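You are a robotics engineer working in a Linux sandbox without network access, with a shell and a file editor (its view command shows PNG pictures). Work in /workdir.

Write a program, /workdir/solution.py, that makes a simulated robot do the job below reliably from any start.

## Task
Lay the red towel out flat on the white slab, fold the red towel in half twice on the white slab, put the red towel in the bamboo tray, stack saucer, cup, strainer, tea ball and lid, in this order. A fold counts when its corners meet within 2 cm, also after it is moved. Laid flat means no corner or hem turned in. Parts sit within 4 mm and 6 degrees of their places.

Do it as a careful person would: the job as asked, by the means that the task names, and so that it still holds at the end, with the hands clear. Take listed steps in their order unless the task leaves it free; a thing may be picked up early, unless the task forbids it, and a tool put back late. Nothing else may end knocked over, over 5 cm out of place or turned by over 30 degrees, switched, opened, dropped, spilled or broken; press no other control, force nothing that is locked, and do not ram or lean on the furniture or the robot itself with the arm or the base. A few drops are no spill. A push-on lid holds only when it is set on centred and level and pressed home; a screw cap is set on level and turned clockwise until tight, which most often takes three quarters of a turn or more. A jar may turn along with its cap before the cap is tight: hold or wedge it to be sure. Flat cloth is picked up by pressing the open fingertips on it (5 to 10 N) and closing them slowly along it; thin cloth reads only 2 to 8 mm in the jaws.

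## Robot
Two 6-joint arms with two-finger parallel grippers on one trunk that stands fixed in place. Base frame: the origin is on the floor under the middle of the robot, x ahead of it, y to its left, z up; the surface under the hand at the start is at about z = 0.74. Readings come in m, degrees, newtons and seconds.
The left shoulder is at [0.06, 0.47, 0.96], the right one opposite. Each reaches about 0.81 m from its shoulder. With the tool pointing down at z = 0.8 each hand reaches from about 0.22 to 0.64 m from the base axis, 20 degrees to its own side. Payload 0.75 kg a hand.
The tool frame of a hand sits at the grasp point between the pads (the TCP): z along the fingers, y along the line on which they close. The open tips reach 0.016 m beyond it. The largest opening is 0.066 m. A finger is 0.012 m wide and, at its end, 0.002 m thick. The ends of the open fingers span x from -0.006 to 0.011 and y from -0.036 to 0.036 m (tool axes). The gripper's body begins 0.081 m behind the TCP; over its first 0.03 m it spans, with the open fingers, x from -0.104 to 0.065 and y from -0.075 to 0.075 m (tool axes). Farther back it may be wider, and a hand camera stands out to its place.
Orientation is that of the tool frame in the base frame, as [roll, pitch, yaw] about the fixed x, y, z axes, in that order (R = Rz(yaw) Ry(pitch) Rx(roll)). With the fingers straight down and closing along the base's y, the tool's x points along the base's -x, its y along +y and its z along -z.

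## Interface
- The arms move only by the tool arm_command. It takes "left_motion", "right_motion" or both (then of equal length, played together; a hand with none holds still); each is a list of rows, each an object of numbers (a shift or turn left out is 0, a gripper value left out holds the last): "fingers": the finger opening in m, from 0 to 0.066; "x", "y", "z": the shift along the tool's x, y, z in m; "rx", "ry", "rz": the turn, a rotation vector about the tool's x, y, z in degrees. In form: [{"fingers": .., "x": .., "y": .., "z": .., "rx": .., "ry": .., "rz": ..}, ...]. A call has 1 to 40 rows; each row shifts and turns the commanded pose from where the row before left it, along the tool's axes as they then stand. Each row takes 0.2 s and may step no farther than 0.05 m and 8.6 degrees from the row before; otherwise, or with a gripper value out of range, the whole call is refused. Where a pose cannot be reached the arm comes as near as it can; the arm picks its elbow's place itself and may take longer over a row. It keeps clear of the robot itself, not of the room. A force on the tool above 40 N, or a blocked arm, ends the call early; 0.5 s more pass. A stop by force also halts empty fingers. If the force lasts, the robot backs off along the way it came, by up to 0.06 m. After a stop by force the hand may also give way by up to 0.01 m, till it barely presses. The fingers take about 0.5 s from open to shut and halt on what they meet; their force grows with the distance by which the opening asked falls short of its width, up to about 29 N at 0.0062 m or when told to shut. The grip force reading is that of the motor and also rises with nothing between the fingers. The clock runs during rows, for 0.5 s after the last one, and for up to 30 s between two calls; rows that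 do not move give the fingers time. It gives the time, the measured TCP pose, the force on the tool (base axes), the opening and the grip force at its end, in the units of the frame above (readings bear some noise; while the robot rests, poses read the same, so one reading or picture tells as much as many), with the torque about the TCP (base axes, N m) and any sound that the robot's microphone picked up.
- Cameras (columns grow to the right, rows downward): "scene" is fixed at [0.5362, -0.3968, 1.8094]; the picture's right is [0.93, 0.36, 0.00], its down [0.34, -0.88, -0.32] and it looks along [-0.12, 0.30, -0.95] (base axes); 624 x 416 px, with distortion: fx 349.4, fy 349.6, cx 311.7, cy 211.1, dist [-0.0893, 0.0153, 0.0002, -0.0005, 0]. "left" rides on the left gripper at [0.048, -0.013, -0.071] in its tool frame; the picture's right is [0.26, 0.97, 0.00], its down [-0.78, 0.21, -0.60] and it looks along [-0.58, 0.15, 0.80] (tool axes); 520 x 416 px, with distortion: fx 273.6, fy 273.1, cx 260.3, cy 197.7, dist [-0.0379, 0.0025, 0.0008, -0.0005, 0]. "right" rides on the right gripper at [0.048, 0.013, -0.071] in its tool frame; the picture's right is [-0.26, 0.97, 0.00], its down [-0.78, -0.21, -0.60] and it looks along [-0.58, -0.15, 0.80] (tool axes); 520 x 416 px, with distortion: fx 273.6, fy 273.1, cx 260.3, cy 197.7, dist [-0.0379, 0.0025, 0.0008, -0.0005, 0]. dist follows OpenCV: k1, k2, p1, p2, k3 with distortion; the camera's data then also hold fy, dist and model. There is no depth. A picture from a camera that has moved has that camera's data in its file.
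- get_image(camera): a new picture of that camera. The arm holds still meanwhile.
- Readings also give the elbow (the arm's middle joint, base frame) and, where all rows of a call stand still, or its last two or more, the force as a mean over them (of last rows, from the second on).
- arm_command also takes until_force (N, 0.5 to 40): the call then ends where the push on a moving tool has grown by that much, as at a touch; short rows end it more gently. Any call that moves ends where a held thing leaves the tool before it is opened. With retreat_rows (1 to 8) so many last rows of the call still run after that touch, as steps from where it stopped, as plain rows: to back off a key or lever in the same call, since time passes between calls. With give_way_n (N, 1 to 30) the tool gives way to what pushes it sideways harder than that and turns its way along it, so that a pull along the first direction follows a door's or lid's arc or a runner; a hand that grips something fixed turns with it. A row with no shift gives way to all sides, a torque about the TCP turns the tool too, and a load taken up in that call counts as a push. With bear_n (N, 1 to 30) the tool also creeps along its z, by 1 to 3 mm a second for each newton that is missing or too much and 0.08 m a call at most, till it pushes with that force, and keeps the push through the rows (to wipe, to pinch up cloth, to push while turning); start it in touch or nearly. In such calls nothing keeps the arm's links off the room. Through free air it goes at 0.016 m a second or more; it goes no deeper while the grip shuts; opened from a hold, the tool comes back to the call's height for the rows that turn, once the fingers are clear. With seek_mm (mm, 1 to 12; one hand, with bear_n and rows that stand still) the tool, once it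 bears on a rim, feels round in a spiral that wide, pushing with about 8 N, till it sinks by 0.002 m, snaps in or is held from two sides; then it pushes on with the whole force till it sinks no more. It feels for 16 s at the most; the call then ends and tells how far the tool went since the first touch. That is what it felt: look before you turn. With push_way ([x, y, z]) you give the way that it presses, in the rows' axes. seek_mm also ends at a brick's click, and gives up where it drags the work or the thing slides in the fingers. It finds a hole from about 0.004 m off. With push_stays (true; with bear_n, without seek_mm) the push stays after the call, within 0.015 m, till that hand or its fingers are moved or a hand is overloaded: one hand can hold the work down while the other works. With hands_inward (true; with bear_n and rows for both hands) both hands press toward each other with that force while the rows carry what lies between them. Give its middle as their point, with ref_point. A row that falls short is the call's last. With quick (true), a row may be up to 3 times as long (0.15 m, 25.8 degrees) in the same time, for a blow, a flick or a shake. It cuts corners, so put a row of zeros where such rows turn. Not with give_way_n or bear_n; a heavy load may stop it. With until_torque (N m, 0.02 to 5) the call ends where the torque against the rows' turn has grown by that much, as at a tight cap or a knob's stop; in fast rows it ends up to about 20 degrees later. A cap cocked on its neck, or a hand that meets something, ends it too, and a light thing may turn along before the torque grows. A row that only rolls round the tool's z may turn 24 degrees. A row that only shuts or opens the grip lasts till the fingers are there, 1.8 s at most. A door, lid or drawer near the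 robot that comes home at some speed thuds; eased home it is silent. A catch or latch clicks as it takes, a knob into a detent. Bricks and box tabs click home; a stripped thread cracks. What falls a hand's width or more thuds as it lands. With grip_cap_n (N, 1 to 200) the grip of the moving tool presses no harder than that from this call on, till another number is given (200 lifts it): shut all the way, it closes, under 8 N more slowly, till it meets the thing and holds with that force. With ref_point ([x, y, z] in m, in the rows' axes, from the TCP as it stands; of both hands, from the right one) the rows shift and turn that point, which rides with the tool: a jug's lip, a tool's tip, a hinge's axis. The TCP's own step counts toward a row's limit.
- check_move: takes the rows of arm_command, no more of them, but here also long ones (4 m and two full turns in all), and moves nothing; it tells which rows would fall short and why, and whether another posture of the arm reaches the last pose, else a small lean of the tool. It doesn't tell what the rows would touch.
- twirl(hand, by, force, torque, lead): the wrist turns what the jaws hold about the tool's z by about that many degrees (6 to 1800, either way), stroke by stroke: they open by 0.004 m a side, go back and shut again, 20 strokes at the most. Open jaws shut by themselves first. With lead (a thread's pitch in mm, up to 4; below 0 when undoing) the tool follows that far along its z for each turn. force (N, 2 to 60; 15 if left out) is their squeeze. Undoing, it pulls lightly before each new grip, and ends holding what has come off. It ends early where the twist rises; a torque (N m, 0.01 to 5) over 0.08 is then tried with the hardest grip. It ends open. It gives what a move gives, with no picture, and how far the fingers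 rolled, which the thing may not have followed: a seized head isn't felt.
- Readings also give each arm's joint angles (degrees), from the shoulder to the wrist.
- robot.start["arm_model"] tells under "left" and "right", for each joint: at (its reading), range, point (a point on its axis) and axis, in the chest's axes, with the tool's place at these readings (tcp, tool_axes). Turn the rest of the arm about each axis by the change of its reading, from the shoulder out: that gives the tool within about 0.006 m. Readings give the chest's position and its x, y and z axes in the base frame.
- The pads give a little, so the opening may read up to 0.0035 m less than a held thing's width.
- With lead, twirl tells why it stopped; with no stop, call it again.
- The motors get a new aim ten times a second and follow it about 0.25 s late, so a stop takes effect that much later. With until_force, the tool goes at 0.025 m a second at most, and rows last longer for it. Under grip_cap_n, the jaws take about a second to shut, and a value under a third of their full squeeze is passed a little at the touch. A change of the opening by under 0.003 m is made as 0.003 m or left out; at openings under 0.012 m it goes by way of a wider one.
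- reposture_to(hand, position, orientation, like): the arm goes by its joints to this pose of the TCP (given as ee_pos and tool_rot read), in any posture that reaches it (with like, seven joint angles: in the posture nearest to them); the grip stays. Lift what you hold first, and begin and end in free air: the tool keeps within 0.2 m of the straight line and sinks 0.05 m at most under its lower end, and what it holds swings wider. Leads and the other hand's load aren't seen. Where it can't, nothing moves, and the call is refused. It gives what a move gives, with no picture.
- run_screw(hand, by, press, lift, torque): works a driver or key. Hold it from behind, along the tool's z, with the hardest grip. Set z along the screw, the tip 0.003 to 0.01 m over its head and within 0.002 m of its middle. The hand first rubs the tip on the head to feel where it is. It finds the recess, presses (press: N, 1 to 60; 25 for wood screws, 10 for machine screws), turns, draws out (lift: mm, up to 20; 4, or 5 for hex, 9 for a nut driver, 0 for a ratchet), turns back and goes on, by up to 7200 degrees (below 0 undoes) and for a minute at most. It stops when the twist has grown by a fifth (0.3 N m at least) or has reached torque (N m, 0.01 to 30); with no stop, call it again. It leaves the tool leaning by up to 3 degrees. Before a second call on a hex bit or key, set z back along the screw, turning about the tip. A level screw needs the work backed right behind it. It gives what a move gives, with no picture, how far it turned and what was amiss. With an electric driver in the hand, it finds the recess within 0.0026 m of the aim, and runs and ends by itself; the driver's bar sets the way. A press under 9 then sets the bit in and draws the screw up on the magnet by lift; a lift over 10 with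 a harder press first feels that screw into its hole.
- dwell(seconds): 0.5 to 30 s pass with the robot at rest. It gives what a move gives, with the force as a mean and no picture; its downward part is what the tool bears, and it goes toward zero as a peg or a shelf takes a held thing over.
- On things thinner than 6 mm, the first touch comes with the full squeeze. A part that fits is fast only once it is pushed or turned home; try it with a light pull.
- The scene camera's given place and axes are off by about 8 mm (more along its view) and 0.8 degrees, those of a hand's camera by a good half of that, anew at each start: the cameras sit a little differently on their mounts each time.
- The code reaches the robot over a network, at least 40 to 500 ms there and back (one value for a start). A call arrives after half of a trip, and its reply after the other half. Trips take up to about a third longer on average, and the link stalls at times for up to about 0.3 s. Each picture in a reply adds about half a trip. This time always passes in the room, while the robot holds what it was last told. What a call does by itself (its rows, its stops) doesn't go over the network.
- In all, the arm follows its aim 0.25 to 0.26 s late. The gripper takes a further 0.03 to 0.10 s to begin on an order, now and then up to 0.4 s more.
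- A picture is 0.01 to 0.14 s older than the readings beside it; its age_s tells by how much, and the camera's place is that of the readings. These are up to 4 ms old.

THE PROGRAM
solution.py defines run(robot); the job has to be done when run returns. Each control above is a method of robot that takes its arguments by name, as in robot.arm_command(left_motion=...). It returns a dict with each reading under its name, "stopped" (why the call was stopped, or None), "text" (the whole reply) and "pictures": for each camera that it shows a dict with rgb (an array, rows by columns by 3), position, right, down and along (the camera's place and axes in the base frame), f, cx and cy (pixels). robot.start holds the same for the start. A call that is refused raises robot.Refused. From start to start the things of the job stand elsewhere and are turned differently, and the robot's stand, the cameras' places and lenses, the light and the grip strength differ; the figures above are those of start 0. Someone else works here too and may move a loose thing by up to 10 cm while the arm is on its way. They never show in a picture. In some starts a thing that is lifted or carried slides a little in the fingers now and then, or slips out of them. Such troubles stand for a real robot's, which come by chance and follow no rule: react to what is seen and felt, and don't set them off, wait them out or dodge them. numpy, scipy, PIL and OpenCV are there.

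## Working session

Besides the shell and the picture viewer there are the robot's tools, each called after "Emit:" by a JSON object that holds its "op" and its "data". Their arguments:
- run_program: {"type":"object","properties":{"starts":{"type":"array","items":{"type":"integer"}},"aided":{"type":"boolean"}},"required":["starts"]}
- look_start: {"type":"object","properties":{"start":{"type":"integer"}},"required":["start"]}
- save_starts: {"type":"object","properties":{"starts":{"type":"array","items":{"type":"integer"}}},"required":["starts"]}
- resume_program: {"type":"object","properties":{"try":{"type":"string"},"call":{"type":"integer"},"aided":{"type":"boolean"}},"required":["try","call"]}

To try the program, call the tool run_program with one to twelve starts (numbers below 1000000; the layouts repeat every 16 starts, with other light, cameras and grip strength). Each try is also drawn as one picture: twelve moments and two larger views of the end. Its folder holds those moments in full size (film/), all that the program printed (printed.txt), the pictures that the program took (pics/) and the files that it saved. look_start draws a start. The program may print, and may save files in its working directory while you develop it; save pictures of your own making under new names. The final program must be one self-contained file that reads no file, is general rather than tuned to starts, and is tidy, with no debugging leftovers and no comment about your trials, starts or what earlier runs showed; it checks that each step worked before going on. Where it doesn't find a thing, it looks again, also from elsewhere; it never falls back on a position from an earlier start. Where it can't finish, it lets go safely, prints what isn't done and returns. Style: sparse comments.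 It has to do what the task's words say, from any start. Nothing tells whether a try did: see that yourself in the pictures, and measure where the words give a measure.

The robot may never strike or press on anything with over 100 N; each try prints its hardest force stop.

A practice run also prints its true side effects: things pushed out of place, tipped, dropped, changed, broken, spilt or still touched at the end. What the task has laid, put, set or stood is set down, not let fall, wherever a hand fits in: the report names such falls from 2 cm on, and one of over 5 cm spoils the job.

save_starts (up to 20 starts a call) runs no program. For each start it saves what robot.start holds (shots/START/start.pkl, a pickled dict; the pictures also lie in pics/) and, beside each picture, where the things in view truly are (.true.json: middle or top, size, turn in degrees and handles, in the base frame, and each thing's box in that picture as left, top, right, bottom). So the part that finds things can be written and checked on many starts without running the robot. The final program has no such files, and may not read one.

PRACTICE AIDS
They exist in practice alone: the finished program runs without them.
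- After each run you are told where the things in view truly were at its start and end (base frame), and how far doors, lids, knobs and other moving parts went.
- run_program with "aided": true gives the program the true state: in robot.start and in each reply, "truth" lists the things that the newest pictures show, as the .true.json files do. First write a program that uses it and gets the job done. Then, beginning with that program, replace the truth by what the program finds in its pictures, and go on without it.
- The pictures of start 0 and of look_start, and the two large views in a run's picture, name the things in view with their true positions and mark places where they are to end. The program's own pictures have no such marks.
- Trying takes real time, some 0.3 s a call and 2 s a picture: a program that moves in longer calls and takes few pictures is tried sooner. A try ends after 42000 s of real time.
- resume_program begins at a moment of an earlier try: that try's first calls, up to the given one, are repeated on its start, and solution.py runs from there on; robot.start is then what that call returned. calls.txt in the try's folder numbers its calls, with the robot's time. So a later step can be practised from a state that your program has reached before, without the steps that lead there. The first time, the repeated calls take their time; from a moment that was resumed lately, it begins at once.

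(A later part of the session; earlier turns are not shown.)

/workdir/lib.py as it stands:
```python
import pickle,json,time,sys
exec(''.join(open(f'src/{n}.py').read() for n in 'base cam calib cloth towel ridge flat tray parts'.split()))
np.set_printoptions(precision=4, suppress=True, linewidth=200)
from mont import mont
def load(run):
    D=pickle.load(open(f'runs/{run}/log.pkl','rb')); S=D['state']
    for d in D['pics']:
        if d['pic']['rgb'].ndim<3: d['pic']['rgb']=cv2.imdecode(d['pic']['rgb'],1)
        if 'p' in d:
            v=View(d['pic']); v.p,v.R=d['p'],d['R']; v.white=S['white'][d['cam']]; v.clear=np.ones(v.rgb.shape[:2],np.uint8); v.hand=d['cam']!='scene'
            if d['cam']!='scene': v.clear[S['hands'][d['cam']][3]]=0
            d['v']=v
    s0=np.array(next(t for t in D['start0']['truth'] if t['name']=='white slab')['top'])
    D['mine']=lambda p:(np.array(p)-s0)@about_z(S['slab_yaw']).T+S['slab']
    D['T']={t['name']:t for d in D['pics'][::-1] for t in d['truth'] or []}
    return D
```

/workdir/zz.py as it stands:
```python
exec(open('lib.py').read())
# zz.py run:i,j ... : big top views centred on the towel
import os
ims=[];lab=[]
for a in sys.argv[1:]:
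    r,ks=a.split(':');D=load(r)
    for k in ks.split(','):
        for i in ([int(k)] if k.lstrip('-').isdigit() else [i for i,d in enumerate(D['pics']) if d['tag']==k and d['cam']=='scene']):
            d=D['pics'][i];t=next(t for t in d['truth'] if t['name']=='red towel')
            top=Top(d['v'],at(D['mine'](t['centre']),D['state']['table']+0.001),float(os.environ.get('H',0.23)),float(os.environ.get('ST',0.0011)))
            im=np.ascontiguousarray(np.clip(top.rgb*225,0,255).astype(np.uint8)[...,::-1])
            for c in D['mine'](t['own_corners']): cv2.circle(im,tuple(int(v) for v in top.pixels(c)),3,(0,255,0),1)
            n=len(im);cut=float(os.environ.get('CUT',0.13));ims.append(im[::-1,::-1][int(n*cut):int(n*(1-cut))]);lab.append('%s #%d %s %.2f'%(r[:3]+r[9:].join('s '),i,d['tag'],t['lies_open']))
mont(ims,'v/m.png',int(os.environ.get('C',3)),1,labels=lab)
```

View /workdir/v/m.png

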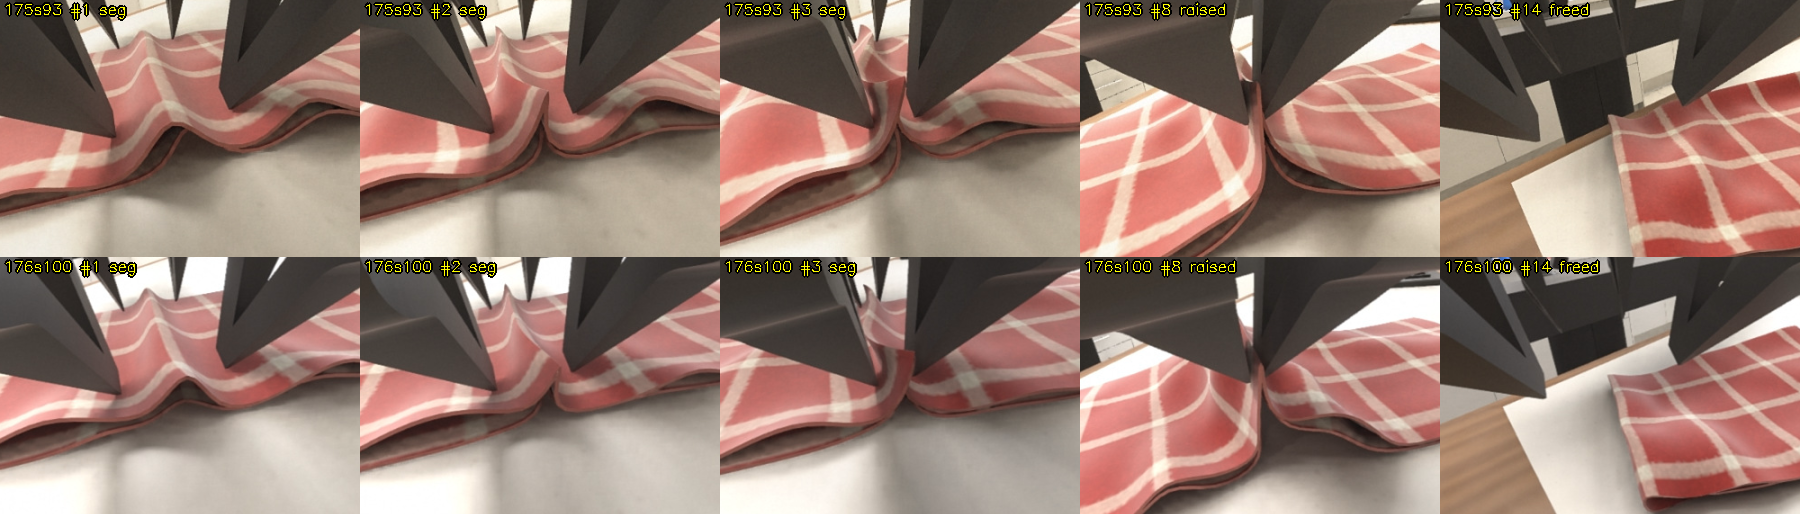

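```bash
cd /workdir && H=0.2 ST=0.001 CUT=0.05 C=4 python3 zz.py 175_start93:job,hang,laid,second_fold 176_start100:job,hang,laid,second_fold; cat d3.py; T=spun,pinched,hang,laid,FOLD2 python3 d3.py 174 | cut -c1-250
```

```text
import sys,glob,re,numpy as np
rows={}
for pat in sys.argv[1:]:
  for f in sorted(glob.glob(f'runs/{pat}_start*/mine.txt')):
    ev=[]
    for l in open(f):
        m=re.match(r'(\w+) t=\d+ pairs.* all (\d+) (\[\[.*?\]\])(.*)',l)
        if m: ev.append((m[1],int(m[2]),np.array(eval(m[3])),m[4]))
    idx=[i for i,e in enumerate(ev) if e[0]=='spun']+[len(ev)]
    for a,b in zip(idx,idx[1:]):
        E=ev[a:b]; E=E[:next((i for i,e in enumerate(E) if e[0]=='flat'),len(E))]
        if not any(e[0].startswith('laid') for e in E): continue
        c=E[0][2]; front=[i for i in range(4) if c[i,0]>0]
        fl=[e for e in ev[:a] if e[0]=='flat']
        if fl: top=[i for i in range(4) if fl[-1][2][i,0]<0]
        else: top=[0,1] if c[0,2]+c[1,2]>c[2,2]+c[3,2] else [2,3]
        o=[next(i for i in range(4) if (i in top)==t and (i in front)==fr) for t,fr in ((1,1),(0,1),(0,0),(1,0))]
        n=0
        for e in E:
            tag=e[0]
            if tag=='FOLD': n+=1; tag+=str(n)
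            p=e[2][o]
            rows.setdefault(tag,[]).append((f[5:8]+'s'+f[14:-9],p,e[1],e[3]))
import os
for tag,R in rows.items():
    if os.environ.get('T') and tag not in os.environ['T'].split(','): continue
    P=np.array([r[1] for r in R],float)
    print('==',tag,'x',P[:,:,0].mean(0).round(),'y',P[:,:,1].mean(0).round(),'z',P[:,:,2].mean(0).round(),'all',[r[2] for r in R])
    if os.environ.get('T'):
        for r in R: print('  ',r[0],' '.join(''.join('%5d'%v for v in r[1][:,k])+' |' for k in range(3)),r[2],r[3][:90])
== spun x [ 195.  194. -199. -195.] y [62. 63. 70. 69.] z [6. 2. 3. 7.] all [396, 397, 398, 395, 396, 396, 395, 397, 391, 395, 393, 393, 401, 396, 396, 398, 397, 394, 396, 396, 394, 393, 396]
   174s100   197  196 -200 -193 |    66   68   62   65 |     4    1    1   10 | 396 
   174s100   198  192 -199 -195 |    67   63   67   63 |     3    2    1    4 | 397 
   174s101   197  199 -199 -193 |    67   66   67   64 |     5    3    1    3 | 398 
   174s101   195  198 -196 -196 |    65   65   66   66 |    14    1    5    7 | 395 
   174s101   198  195 -199 -196 |    65   67   67   64 |    12    1    1    3 | 396 
   174s102   195  196 -200 -197 |    63   66   67   67 |     3    1    1    5 | 396 
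   174s103   196  199 -195 -196 |    63   66   70   67 |     3    1    1    5 | 395 
   174s103   197  195 -199 -188 |    65   64   67   66 |    11    8    5   12 | 397 
   174s103   195  196 -195 -193 |    66   66   66   68 |     4    2    2    6 | 391 
   174s92   196  197 -198 -197 |    66   65   68   66 |     3    1    3    6 | 395 
   174s92   192  196 -197 -197 |    62   60   70   68 |     2    1    1    9 | 393 
   174s93   195  198 -195 -193 |    63   61   70   66 |     7    6    1    9 | 393 
   174s94   200  195 -201 -196 |    62   68   67   67 |     8    1    1    3 | 401 
   174s94   196  201 -195 -192 |    65   64   70   67 |     2    1    4    4 | 396 
   174s94   199  195 -196 -191 |    63   66   64   65 |     9    1   12   17 | 396 
   174s96   198  196 -199 -192 |    64   69   62   69 |     5    1    1    1 | 398 
   174s96   201  195 -196 -191 |    66   65   63   64 |     7    4   10    9 | 397 
   174s96   197  194 -197 -194 |    65   70   65   67 |     6    1    1    1 | 394 
   174s97   197  196 -199 -196 |    60   64   65   67 |    12    1    1    8 | 396 
   174s97   198  192 -198 -194 |    67   62   66   65 |     4    1    3   14 | 396 
   174s98   151  150 -218 -218 |     6    4  143  136 |    11    1    3    6 | 394 
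   174s99   195  196 -197 -194 |    66   67   64   65 |     7    6    9   11 | 393 
   174s99   198  197 -198 -196 |    66   66   66   65 |     6    4    1    8 | 396 
== pinched x [ 81.  53. -68. -27.] y [32. 15. 62. 61.] z [4. 5. 6. 9.] all [350, 132, 129, 129, 148, 358, 351, 59, 400, 353, 41, 349, 354, 362, 99, 95, 348, 102, 102, 101, 352, 350, 15, 33, 426, 429, 429, 463, 456, 351, 354, 360, 20, 20, 25, 98, 454,
   174s100   167  178 -172 -162 |    78   71   70   73 |     3    1    1   10 | 350  hands [-2, -51, 9] [2, 44, 10] 0.0028 0.0032
   174s100    51  -70  -79   43 |    46   62   67   49 |     1    1    1    9 | 132  hands [-491, 285, 288] [-5, 1, 3] 0.066 0.0
   174s100    47  -72  -81   40 |    48   63   69   51 |     1    1    1    9 | 129  hands [-491, 285, 288] [-9, 1, 3] 0.066 0.0
   174s100    49  -69  -78   42 |    49   65   71   51 |     1    1    1    9 | 129  hands [-491, 285, 288] [-8, 3, 3] 0.066 0.0
   174s100    34  -47 -103   39 |    50   84   67   29 |    21   13   13   19 | 148  hands [-413, 335, 291] [-1, 0, 3] 0.0656 0.002
   174s100   182  176 -176 -172 |    66   62   78   72 |     4    2    1    4 | 358  hands [0, -52, 8] [1, 45, 7] 0.004 0.0042
   174s101   177  179 -172 -158 |    63   64   83   88 |     5    4    1    2 | 351  hands [-4, -52, 8] [-1, 45, 8] 0.0039 0.0034
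   174s101    21   12  -15   37 |    44   54   60   36 |     3    1    1   15 | 59  hands [-513, 266, 289] [0, -1, 3] 0.0656 0.0021
   174s101    30   86  116  -25 |  -190 -210  163  175 |     1    5   19    2 | 400  hands [0, -148, 4] [-6, 146, 2] 0.0021 0.0023
   174s101   180  182 -170 -160 |    66   68   79   89 |    14    1    6    6 | 353  hands [-2, -52, 7] [0, 47, 7] 0.0036 0.0057
   174s101     5    9    6   28 |    17   47   51   44 |     1    4   15   21 | 41  hands [-485, 283, 291] [-1, 2, 6] 0.066 0.002
   174s101   179  178 -170 -167 |    62   64   78   74 |     8    1    1    3 | 349  hands [-3, -53, 9] [-1, 48, 8] 0.0037 0.0024
   174s102   179  180 -174 -171 |    62   64   80   80 |     3    1    1    5 | 354  hands [-1, -56, 7] [2, 44, 8] 0.0033 0.0036
   174s103   181  183 -177 -179 |    58   61   72   70 |     3    1    1    4 | 362  hands [-2, -56, 6] [-2, 43, 11] 0.0025 0.0021
   174s103    36  -53  -59   36 |    32   57   58   48 |     1    2    1    1 | 99  hands [-489, 275, 285] [-2, 1, 6] 0.0659 0.0
   174s103    25  -62  -68   16 |    35   54   54   45 |     3    2    1    3 | 95  hands [-489, 275, 285] [-8, 4, 6] 0.0659 0.0021
   174s103   179  179 -167 -158 |    61   62   83   82 |    11    7    5   12 | 348  hands [-1, -54, 6] [0, 44, 9] 0.0032 0.0029
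   174s103    48  -53  -43   46 |    42   31   63   44 |     1    1    6   12 | 102  hands [-481, 277, 284] [-4, 3, 6] 0.0657 0.0
   174s103    44  -56  -45   44 |    43   30   63   46 |     1    1    6   13 | 102  hands [-481, 277, 284] [-8, 2, 6] 0.0657 0.0
   174s103    38  -60  -49   39 |    45   30   63   46 |     1    1    5   17 | 101  hands [-481, 277, 284] [-9, 3, 6] 0.0657 0.0
   174s103   176  177 -175 -174 |    69   68   72   75 |     4    2    2    6 | 352  hands [0, -52, 8] [-2, 46, 9] 0.0029 0.004
   174s92   177  177 -173 -172 |    62   61   85   83 |     3    1    3    6 | 350  hands [-3, -54, 5] [0, 45, 6] 0.0029 0.0038
   174s92   -12  -16  -17   -5 |    45   44   47   50 |     7   10   14   18 | 15  hands [-959, -70, 296] [0, 2, 9] 0.0661 0.0
   174s92   -13  -17  -18  -26 |    44   44   46   27 |     7   10   14   32 | 33  hands [-959, -70, 296] [1, 1, 8] 0.0661 0.0023
   174s92     0  -38   90  205 |    74 -123  200  227 |     1    9   16    6 | 426  hands [5, 1, 4] [417, 459, 295] 0.0031 0.0661
   174s92    -3  -51   90  205 |    73 -122  197  222 |     1    8   17    6 | 429  hands [2, 12, 4] [417, 459, 295] 0.0047 0.0661
   174s92    -8  -60   88  204 |    73 -124  192  214 |     1    9   17    9 | 429  hands [-1, 23, 4] [417, 458, 295] 0.0029 0.0661
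   174s92   217  -16  -18  195 |  -176 -200  182  213 |    14    2    1    8 | 463  hands [0, -171, 0] [0, 172, -1] 0.0022 0.0023
   174s92    -7  216  216  -21 |  -181 -201  189  189 |     1    1    8    8 | 456  hands [-4, -169, 3] [0, 171, 0] 0.0022 0.0022
   174s92   173  178 -172 -172 |    59   57   84   83 |     2    1    1    9 | 351  hands [-3, -54, 6] [-2, 45, 8] 0.0029 0.004
   174s93   176  179 -175 -174 |    66   65   76   71 |     7    6    1    9 | 354  hands [0, -54, 6] [-2, 45, 10] 0.0027 0.0031
   174s94   184  181 -175 -170 |    61   64   83   84 |     5    1    1    3 | 360  hands [-2, -52, 8] [2, 47, 9] 0.0029 0.0037
   174s94    11   -3    5   11 |    34   47   52   45 |     1    7    8   10 | 20  hands [-478, 278, 288] [3, 1, 4] 0.066 0.0
   174s94    15    1   11   14 |    31   40   43   38 |     1   11   17   15 | 20  hands [-478, 278, 288] [2, 2, 5] 0.066 0.0033
   174s94     8   -7    3   15 |    32   39   42   35 |     1   11   10   21 | 25  hands [-478, 278, 288] [4, -12, 4] 0.066 0.0029
   174s94   112   84   51   14 |   -52  -40  -70  -46 |     1    1    1    2 | 98  hands [-1, 2, 7] [479, 332, 294] 0.0024 0.066
   174s94   -14  206  220  -21 |   196  189 -194 -192 |     8   19    7    6 | 454  hands [-1, -167, 3] [-1, 167, 1] 0.0022 0.002
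   174s94   202  -21   -7  227 |   201  175 -203 -189 |     2    1    1    1 | 454  hands [1, -165, 4] [-3, 167, 4] 0.0022 0.0022
   174s94   -24  213  220  -21 |   186  191 -198 -191 |     1   11    5    6 | 456  hands [-1, -168, 3] [-2, 165, 2] 0.0022 0.0022
   174s94   177  181 -168 -164 |    61   60   88   85 |     2    1    4    4 | 350  hands [-3, -53, 8] [1, 47, 8] 0.0035 0.0033
   174s94    17   16  -10   26 |    45   52   50   26 |     1    4   11   17 | 43  hands [-464, 283, 288] [3, 0, 4] 0.066 0.0022
   174s94   180  177 -174 -169 |    60   63   76   77 |     9    1   12   17 | 354  hands [-3, -53, 8] [-1, 45, 9] 0.0033 0.0037
   174s96   181  178 -171 -165 |    57   62   78   82 |     5    1    1    3 | 353  hands [-3, -55, 6] [2, 47, 8] 0.0019 0.0024
   174s96    22  -41 -137   22 |    47   52   51   49 |     1   18    3    2 | 159  hands [-473, 288, 287] [0, 0, 2] 0.066 0.0
   174s96    16  -42 -138   30 |    53   53   54   26 |     8   18    3    5 | 170  hands [-473, 288, 287] [3, 2, 2] 0.066 0.0017
   174s96   183  178 -173 -168 |    60   61   73   73 |     6    4   10    9 | 356  hands [-2, -51, 6] [-1, 46, 9] 0.0032 0.0022
   174s96    58  -64  -67   45 |    35   61   60   49 |     1    1   14   10 | 128  hands [-485, 286, 286] [-1, 0, 4] 0.066 0.0
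   174s96    49  -69  -64    7 |    38   61   58   53 |     1    1   14   10 | 120  hands [-485, 286, 286] [-7, 3, 3] 0.066 0.0022
   174s96   180  179 -164 -160 |    60   65   85   87 |     5    1    1    1 | 345  hands [-1, -50, 8] [0, 46, 8] 0.0038 0.0036
   174s97   168  164 -178 -174 |    69   74   78   78 |    12    1    1    7 | 346  hands [-3, -53, 9] [1, 43, 8] 0.0018 0.0032
   174s97    28 -198 -158   26 |    43   13   22   50 |     1    3    2    6 | 228  hands [-514, 253, 283] [-1, 2, 8] 0.0661 0.0
   174s97    16 -198 -154   17 |    48   13   21   48 |     1    3    1   16 | 219  hands [-514, 253, 283] [-1, 4, 5] 0.0661 0.0021
   174s97     5  167  -41  -28 |     3 -130   20   37 |     3    9   16    7 | 256  hands [-1, -1, 6] [563, 206, 293] 0.0049 0.0658
   174s97     6  171  -43  -46 |     1 -123   26   27 |     2    9   10    6 | 264  hands [-3, 9, 3] [563, 206, 293] 0.0038 0.0658
   174s97    15  170  -48  -65 |     3 -125   32   22 |     2    9   10    5 | 277  hands [2, 20, 6] [563, 206, 293] 0.0088 0.0658
   174s97   217  -19  -13  193 |   156  173 -188 -236 |     1    1    1    1 | 460  hands [2, -146, 2] [-3, 146, 6] 0.0035 0.0024
   174s97   176  170 -177 -173 |    66   63   70   69 |     4    1    3   16 | 353  hands [0, -54, 7] [0, 45, 9] 0.0024 0.0024
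   174s97    21  -71 -120   23 |    47   23   35   42 |     1    9    1   24 | 145  hands [-483, 284, 285] [-4, -1, 4] 0.0655 0.0021
   174s97   -10  197  213    4 |  -172 -210  182  200 |     1    1    1    1 | 453  hands [-4, -165, 3] [-3, 164, 5] 0.0021 0.0024
   174s97   216  -16  -19  178 |  -171 -181  196  210 |    15   17    1    7 | 437  hands [1, -167, 1] [-3, 166, 4] 0.0024 0.0024
   174s98   134  133 -181 -179 |    -9  -10  172  166 |    10    1    4    6 | 363  hands [-6, -52, 7] [4, 44, 6] 0.0019 0.0022
   174s98   -73 -242 -173   36 |   -80 -125   11   43 |     5    6    1    1 | 325  hands [-575, 173, 288] [1, -2, 6] 0.066 0.0
   174s98   -71 -242 -169   30 |   -78 -125   10   39 |     7    6    1    1 | 318  hands [-575, 173, 288] [-2, 1, 1] 0.066 0.0022
   174s98   -23  220  206  -19 |  -189 -193  175  189 |     1    8   23   12 | 451  hands [-1, -164, 1] [-2, 164, 4] 0.0024 0.0022
   174s99   178  181 -171 -169 |    56   57   71   73 |     7    6    9   11 | 352  hands [-2, -51, 7] [-2, 49, 9] 0.0034 0.0022
   174s99    35  -72  -65   48 |    43   11   63   46 |     1    1   11   12 | 125  hands [-474, 294, 288] [0, 0, 3] 0.066 0.0
   174s99    31  -74  -68   47 |    46   10   63   46 |     1    1   10   16 | 127  hands [-474, 294, 288] [-4, 1, 3] 0.066 0.0
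   174s99    41  -67  -58   56 |    41   13   64   43 |     1    1   11   13 | 127  hands [-474, 294, 288] [0, 2, 3] 0.066 0.0
   174s99   183  181 -175 -172 |    61   62   77   77 |     6    4    1    7 | 358  hands [-1, -49, 10] [2, 45, 7] 0.0041 0.0058
== hang x [-304. -312. -318. -324.] y [30. -0. 18. 62.] z [85. 61. 60. 96.] all [112, 40, 40, 434, 36, 117, 19, 100, 112, 24, 46, 459, 456, 29, 50, 28, 453, 453, 456, 37, 55, 151, 116, 21, 190, 453, 135, 457, 443, 219, 453, 123, 27]
   174s100  -285 -296 -297 -324 |    73  -21  -23   71 |    44    1    1   57 | 112  hands [-292, -55, 219] [-292, 47, 224] 0.0026 0.0022
   174s100  -299 -304 -307 -334 |    70   67   69   73 |    40   42   45   59 | 40  hands [-292, -54, 221] [-293, 45, 224] 0.0036 0.0036
   174s101  -302 -306 -306 -318 |    63   75   48   76 |    41   36   34   60 | 40  hands [-293, -54, 221] [-294, 47, 220] 0.0034 0.0026
   174s101  -340 -300 -349 -346 |  -196 -196  156  176 |   242   52   49  271 | 434  hands [-330, -149, 278] [-330, 147, 273] 0.0021 0.0024
   174s101  -273 -291 -302 -303 |    64   70   62   80 |    41   37   37   53 | 36  hands [-294, -56, 221] [-294, 48, 221] 0.0033 0.0045
   174s101  -286 -291 -292 -308 |    65  -37   -2   65 |    41    3    6   59 | 117  hands [-292, -58, 219] [-293, 46, 221] 0.0036 0.0024
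   174s102  -300 -306 -307 -309 |    53   63   64   67 |    39   37   39   48 | 19  hands [-294, -58, 221] [-294, 45, 222] 0.003 0.003
   174s103  -303 -299 -298 -314 |    50   -7  -15   74 |    39    2    5   48 | 100  hands [-294, -58, 223] [-294, 46, 223] 0.0023 0.0021
   174s103  -288 -286 -309 -332 |    60  -32  -20   59 |    37    8    6   55 | 112  hands [-292, -55, 224] [-292, 46, 223] 0.0029 0.0023
   174s103  -294 -294 -311 -315 |    62   59   52   61 |    34   32   36   44 | 24  hands [-296, -54, 223] [-295, 47, 221] 0.0027 0.0034
   174s92  -286 -304 -308 -325 |    73   68   68   86 |    43   39   41   64 | 46  hands [-293, -54, 223] [-294, 50, 223] 0.0027 0.0029
   174s92  -322 -348 -358 -327 |  -172 -200  169  216 |    59  274  285   81 | 459  hands [-331, -175, 272] [-332, 175, 283] 0.0022 0.0023
   174s92  -339 -336 -328 -351 |  -190 -188  193  196 |   266   47   67  293 | 456  hands [-333, -175, 273] [-332, 176, 285] 0.0022 0.002
   174s92  -298 -302 -303 -305 |    64   68   60   81 |    45   41   40   59 | 29  hands [-294, -55, 224] [-295, 48, 221] 0.0027 0.0032
   174s93  -269 -299 -307 -318 |    70   64   63   73 |    45   32   34   51 | 50  hands [-293, -56, 220] [-292, 46, 222] 0.0025 0.0029
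   174s94  -298 -307 -309 -312 |    69   67   71   83 |    43   40   40   62 | 28  hands [-294, -58, 223] [-292, 46, 228] 0.0024 0.0035
   174s94  -340 -300 -328 -349 |   194  181 -198 -193 |   281   58   54  283 | 453  hands [-327, -170, 277] [-331, 170, 272] 0.0022 0.002
   174s94  -334 -348 -339 -337 |   197  178 -206 -190 |    67  256  274   52 | 453  hands [-330, -171, 280] [-331, 172, 272] 0.0022 0.0022
   174s94  -352 -328 -345 -354 |   197  182 -203 -194 |   275   49   56  287 | 456  hands [-333, -171, 281] [-332, 173, 271] 0.0022 0.0022
   174s94  -308 -324 -315 -324 |    64   74   55   82 |    47   45   39   63 | 37  hands [-292, -55, 222] [-295, 46, 225] 0.0035 0.0024
   174s94  -278 -309 -317 -331 |    59   56   57   62 |    41   38   41   57 | 55  hands [-294, -57, 224] [-293, 47, 224] 0.0033 0.0033
   174s96  -293 -313 -329 -312 |    61   -1  -75   66 |    41   11    1   53 | 151  hands [-294, -56, 223] [-291, 47, 224] 0.0019 0.0023
   174s96  -280 -312 -326 -318 |    72  -26  -26   69 |    43    1    4   50 | 116  hands [-294, -54, 219] [-290, 45, 224] 0.0029 0.0022
   174s96  -291 -307 -302 -307 |    78   75   66   78 |    47   44   41   58 | 21  hands [-296, -55, 221] [-291, 46, 226] 0.0038 0.0032
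   174s97  -276 -314 -356 -326 |    46 -121  -98   64 |    38    1    9   43 | 190  hands [-295, -58, 223] [-294, 43, 223] 0.0018 0.0024
   174s97  -339 -351 -349 -318 |   141  169 -195 -240 |    41  266  258   74 | 453  hands [-327, -142, 271] [-329, 144, 271] 0.0035 0.0024
   174s97  -291 -294 -313 -329 |    51  -32  -74   52 |    33   10    2   47 | 135  hands [-290, -53, 224] [-293, 46, 223] 0.0024 0.0024
   174s97  -333 -327 -338 -346 |  -186 -214  171  202 |   258   73   42  262 | 457  hands [-329, -170, 276] [-329, 170, 271] 0.0021 0.0024
   174s97  -321 -345 -353 -323 |  -184 -183  198  194 |    69  297  269   66 | 443  hands [-327, -169, 282] [-329, 168, 274] 0.0024 0.0024
   174s98  -274 -325 -227 -279 |     0  -94  -76  118 |    90   61   12   28 | 219  hands [-294, -57, 222] [-292, 46, 224] 0.0019 0.0022
   174s98  -349 -330 -328 -351 |  -194 -190  171  199 |   268   51   62  282 | 453  hands [-332, -168, 274] [-335, 171, 275] 0.0024 0.0024
   174s99  -287 -299 -326 -318 |    57  -45  -35   66 |    42    5    4   56 | 123  hands [-294, -56, 223] [-293, 48, 225] 0.0031 0.0022
   174s99  -291 -298 -301 -313 |    60   61   53   68 |    34   33   33   47 | 27  hands [-292, -53, 223] [-290, 45, 221] 0.0037 0.004
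== laid x [-165. -185. -198. -176.] y [67. 12. 14. 73.] z [1. 4. 6. 8.] all [132, 13, 50, 38, 125, 13, 102, 106, 16, 14, 22, 48, 20, 31, 22, 157, 127, 19, 225, 152, 293, 119, 17]
   174s100  -168 -212 -219 -171 |    76  -39  -46   70 |     1    1    1    8 | 132  hands [-8, -55, 18] [-5, 46, 15] 0.0026 0.002
   174s100  -169 -176 -179 -175 |    69   61   72   71 |     1    2    3   10 | 13  hands [-5, -57, 18] [-2, 45, 18] 0.0036 0.0036
   174s101  -165 -179 -193 -164 |    71   67   39   79 |     1    1    1    3 | 50  hands [-5, -56, 20] [-1, 47, 19] 0.0034 0.0024
   174s101  -153 -179 -182 -169 |    40   52   51   73 |     1    1   12    8 | 38  hands [1, -56, 21] [-7, 48, 20] 0.0032 0.0046
   174s101  -167 -211 -217 -181 |    70  -48   -3   64 |     1    7    5    1 | 125  hands [-7, -58, 15] [-1, 44, 20] 0.0039 0.0024
   174s102  -166 -176 -178 -175 |    68   69   71   70 |     1    3    4    9 | 13  hands [-8, -54, 19] [-4, 48, 19] 0.003 0.0026
   174s103  -162 -212 -215 -182 |    70  -11  -18   69 |     1    3    1    1 | 102  hands [-4, -58, 18] [-2, 46, 19] 0.0023 0.0021
   174s103  -171 -183 -212 -176 |    63  -43  -25   60 |     1    1    6   10 | 106  hands [-5, -55, 17] [0, 45, 17] 0.0029 0.0023
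   174s103  -161 -173 -175 -173 |    79   75   73   75 |     2    1    6   12 | 16  hands [-9, -55, 16] [-3, 47, 18] 0.0032 0.0032
   174s92  -165 -173 -177 -167 |    76   72   74   82 |     1    3    6   10 | 14  hands [-9, -54, 18] [-4, 46, 17] 0.0027 0.0027
   174s92  -161 -170 -181 -169 |    79   77   69   85 |     2    3    1   10 | 22  hands [-7, -51, 20] [0, 49, 18] 0.0027 0.0032
   174s93  -145 -184 -184 -170 |    95   67   70   78 |     1    1    2   11 | 48  hands [-7, -52, 16] [-4, 47, 17] 0.0025 0.0027
   174s94  -166 -183 -185 -175 |    68   59   69   74 |     1    4    4    6 | 20  hands [-4, -55, 16] [-4, 47, 18] 0.0026 0.0033
   174s94  -181 -188 -194 -181 |    57   58   30   58 |     1    3   11    4 | 31  hands [-2, -51, 18] [-2, 48, 16] 0.0037 0.0022
   174s94  -173 -181 -181 -171 |    66   66   69   70 |     1    8   17   22 | 22  hands [-6, -52, 17] [-7, 48, 18] 0.0033 0.0033
   174s96  -176 -196 -227 -180 |    67   10  -81   69 |     3   17    1    4 | 157  hands [-6, -50, 18] [-9, 53, 17] 0.0019 0.0023
   174s96  -163 -214 -215 -171 |    78  -34  -37   68 |     1    1   14    9 | 127  hands [-5, -55, 19] [-1, 44, 20] 0.0029 0.0022
   174s96  -176 -189 -193 -188 |    72   68   64   65 |     1    7    7    8 | 19  hands [-11, -51, 15] [-9, 49, 17] 0.0041 0.0029
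   174s97  -168 -208 -210 -180 |    78 -144 -104   79 |     1    3    1    5 | 225  hands [-6, -52, 19] [0, 47, 10] 0.0021 0.0024
   174s97  -177 -184 -212 -178 |    58  -39  -85   62 |     1   11    1   18 | 152  hands [-1, -52, 20] [-1, 47, 16] 0.0024 0.0024
   174s98  -115 -143 -214 -196 |     4 -170  -69  119 |     1    4   11    2 | 293  hands [-4, -55, 19] [2, 46, 12] 0.0019 0.0022
   174s99  -172 -169 -220 -174 |    60  -52  -31   67 |     1    1    9   10 | 119  hands [-8, -55, 19] [-1, 48, 16] 0.0031 0.0022
   174s99  -171 -180 -184 -178 |    67   62   59   64 |     1    2    7   12 | 17  hands [-5, -54, 17] [-5, 47, 17] 0.0038 0.0038
== FOLD2 x [ -91.  -97. -100.  -94.] y [68. 63. 64. 67.] z [ 8. 10. 13. 19.] all [14, 11, 12, 15, 22, 37, 22, 12, 12]
   174s100   -96  -95  -98  -94 |    64   59   70   66 |    13   14   23   24 | 14 
   174s102   -96  -98  -99  -98 |    62   65   70   70 |     7    9    9   15 | 11 
   174s103   -86  -94  -94  -91 |    73   71   69   70 |     7    8   13   18 | 12 
   174s92   -94  -98  -99  -89 |    65   64   66   73 |     7    9   12   16 | 15 
   174s92   -83  -89 -103  -95 |    67   65   57   69 |     8    9    7   17 | 22 
   174s93   -78 -104 -104  -95 |    74   48   51   56 |     7    7    9   19 | 37 
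   174s94   -96 -103 -101  -94 |    66   64   65   64 |     7   16   24   29 | 22 
   174s96   -93 -100 -101  -95 |    71   70   65   66 |     7   13   13   14 | 12 
   174s99   -93  -96 -101  -96 |    68   65   64   65 |     7    8   11   18 | 12 
```

View /workdir/v/m.png

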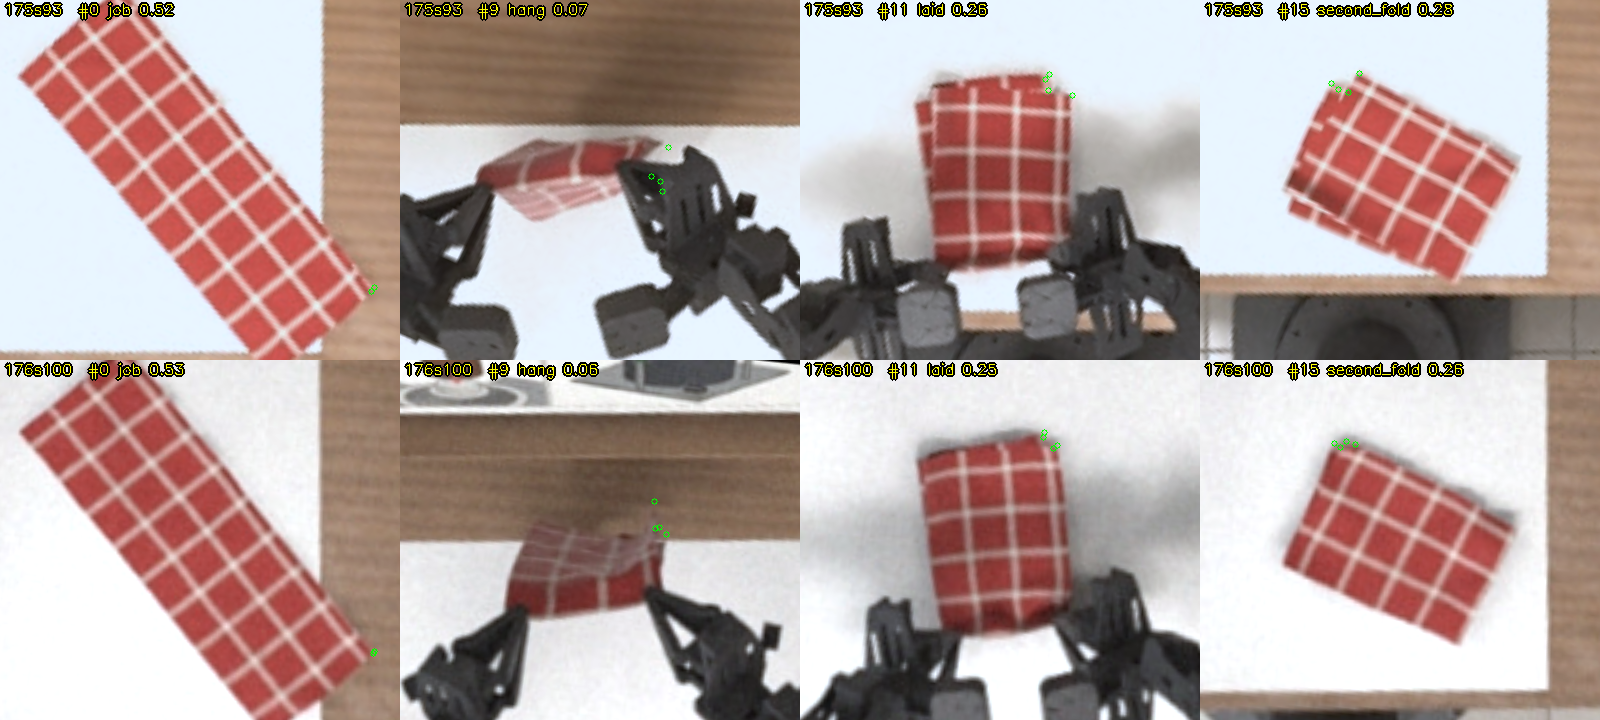

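```bash
cd /workdir; ls; ls src; wc -l src/{base,cam,calib,cloth,dev,towel,ridge,flat,tray,fold,parts,tea,main,e62,e63}.py; cat mk.sh; cat variant.txt
```

```text
__pycache__
after.py
an1.py
an2.py
an3.py
an4.py
an5.py
an6.py
an7.py
an8.py
bl.py
bl2.py
bl3.py
both.py
callat.py
cat2.py
chain.py
corners.pkl
corners.py
crop.py
cz.py
d1.py
d2.py
d3.py
dog.txt
dry.py
ears.py
ed.py
f1.py
f2.sh
final.py
first.py
first2.py
firsts.py
fz.py
g.py
hg.py
hp.py
hq.py
hs.py
hs2.py
hv.py
hz.py
ir.py
k1.py
k2.py
lay.py
lib.py
mk.sh
mont.py
moved.py
off.py
old
p2.py
p3.py
p3.sh
p4.py
p5.py
pick.py
pics
pin.py
pv.py
raw.py
runs
sh.py
shots
solution.py
src
start0
sum.py
sum.sh
sw.py
t1.py
t10.py
t11.py
t12.py
t13.py
t14.py
t15.py
t16.py
t17.py
t2.py
t3.py
t4.py
t5.py
t6.py
t7.py
t8.py
t9.py
tl.py
tu.py
tv.py
v
variant.txt
wid.py
z.py
zh.py
zs.py
zz.py
base.py
calib.py
cam.py
cloth.py
dev.py
e1.py
e10.py
e11.py
e12.py
e13.py
e14.py
e15.py
e16.py
e17.py
e18.py
e19.py
e2.py
e20.py
e21.py
e22.py
e23.py
e24.py
e25.py
e26.py
e27.py
e28.py
e29.py
e3.py
e30.py
e31.py
e32.py
e33.py
e34.py
e35.py
e36.py
e4.py
e40.py
e41.py
e42.py
e43.py
e44.py
e45.py
e46.py
e47.py
e48.py
e49.py
e5.py
e50.py
e51.py
e52.py
e53.py
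e54.py
e55.py
e56.py
e57.py
e58.py
e59.py
e6.py
e60.py
e61.py
e62.py
e63.py
e64.py
e7.py
e8.py
e9.py
flat.py
fold.py
fold_old.py
main.py
parts.py
ridge.py
tea.py
tea_roll.py
towel.py
tray.py
x.py
   306 src/base.py
   118 src/cam.py
   119 src/calib.py
   163 src/cloth.py
   172 src/dev.py
   155 src/towel.py
   143 src/ridge.py
   396 src/flat.py
    74 src/tray.py
    85 src/fold.py
   181 src/parts.py
   313 src/tea.py
    57 src/main.py
    20 src/e62.py
    28 src/e63.py
  2330 total
#!/bin/bash
cd /workdir; f=""; for n in "$@"; do f="$f src/$n.py"; done; cat $f > solution.py; python3 -m py_compile solution.py && date
{}
```

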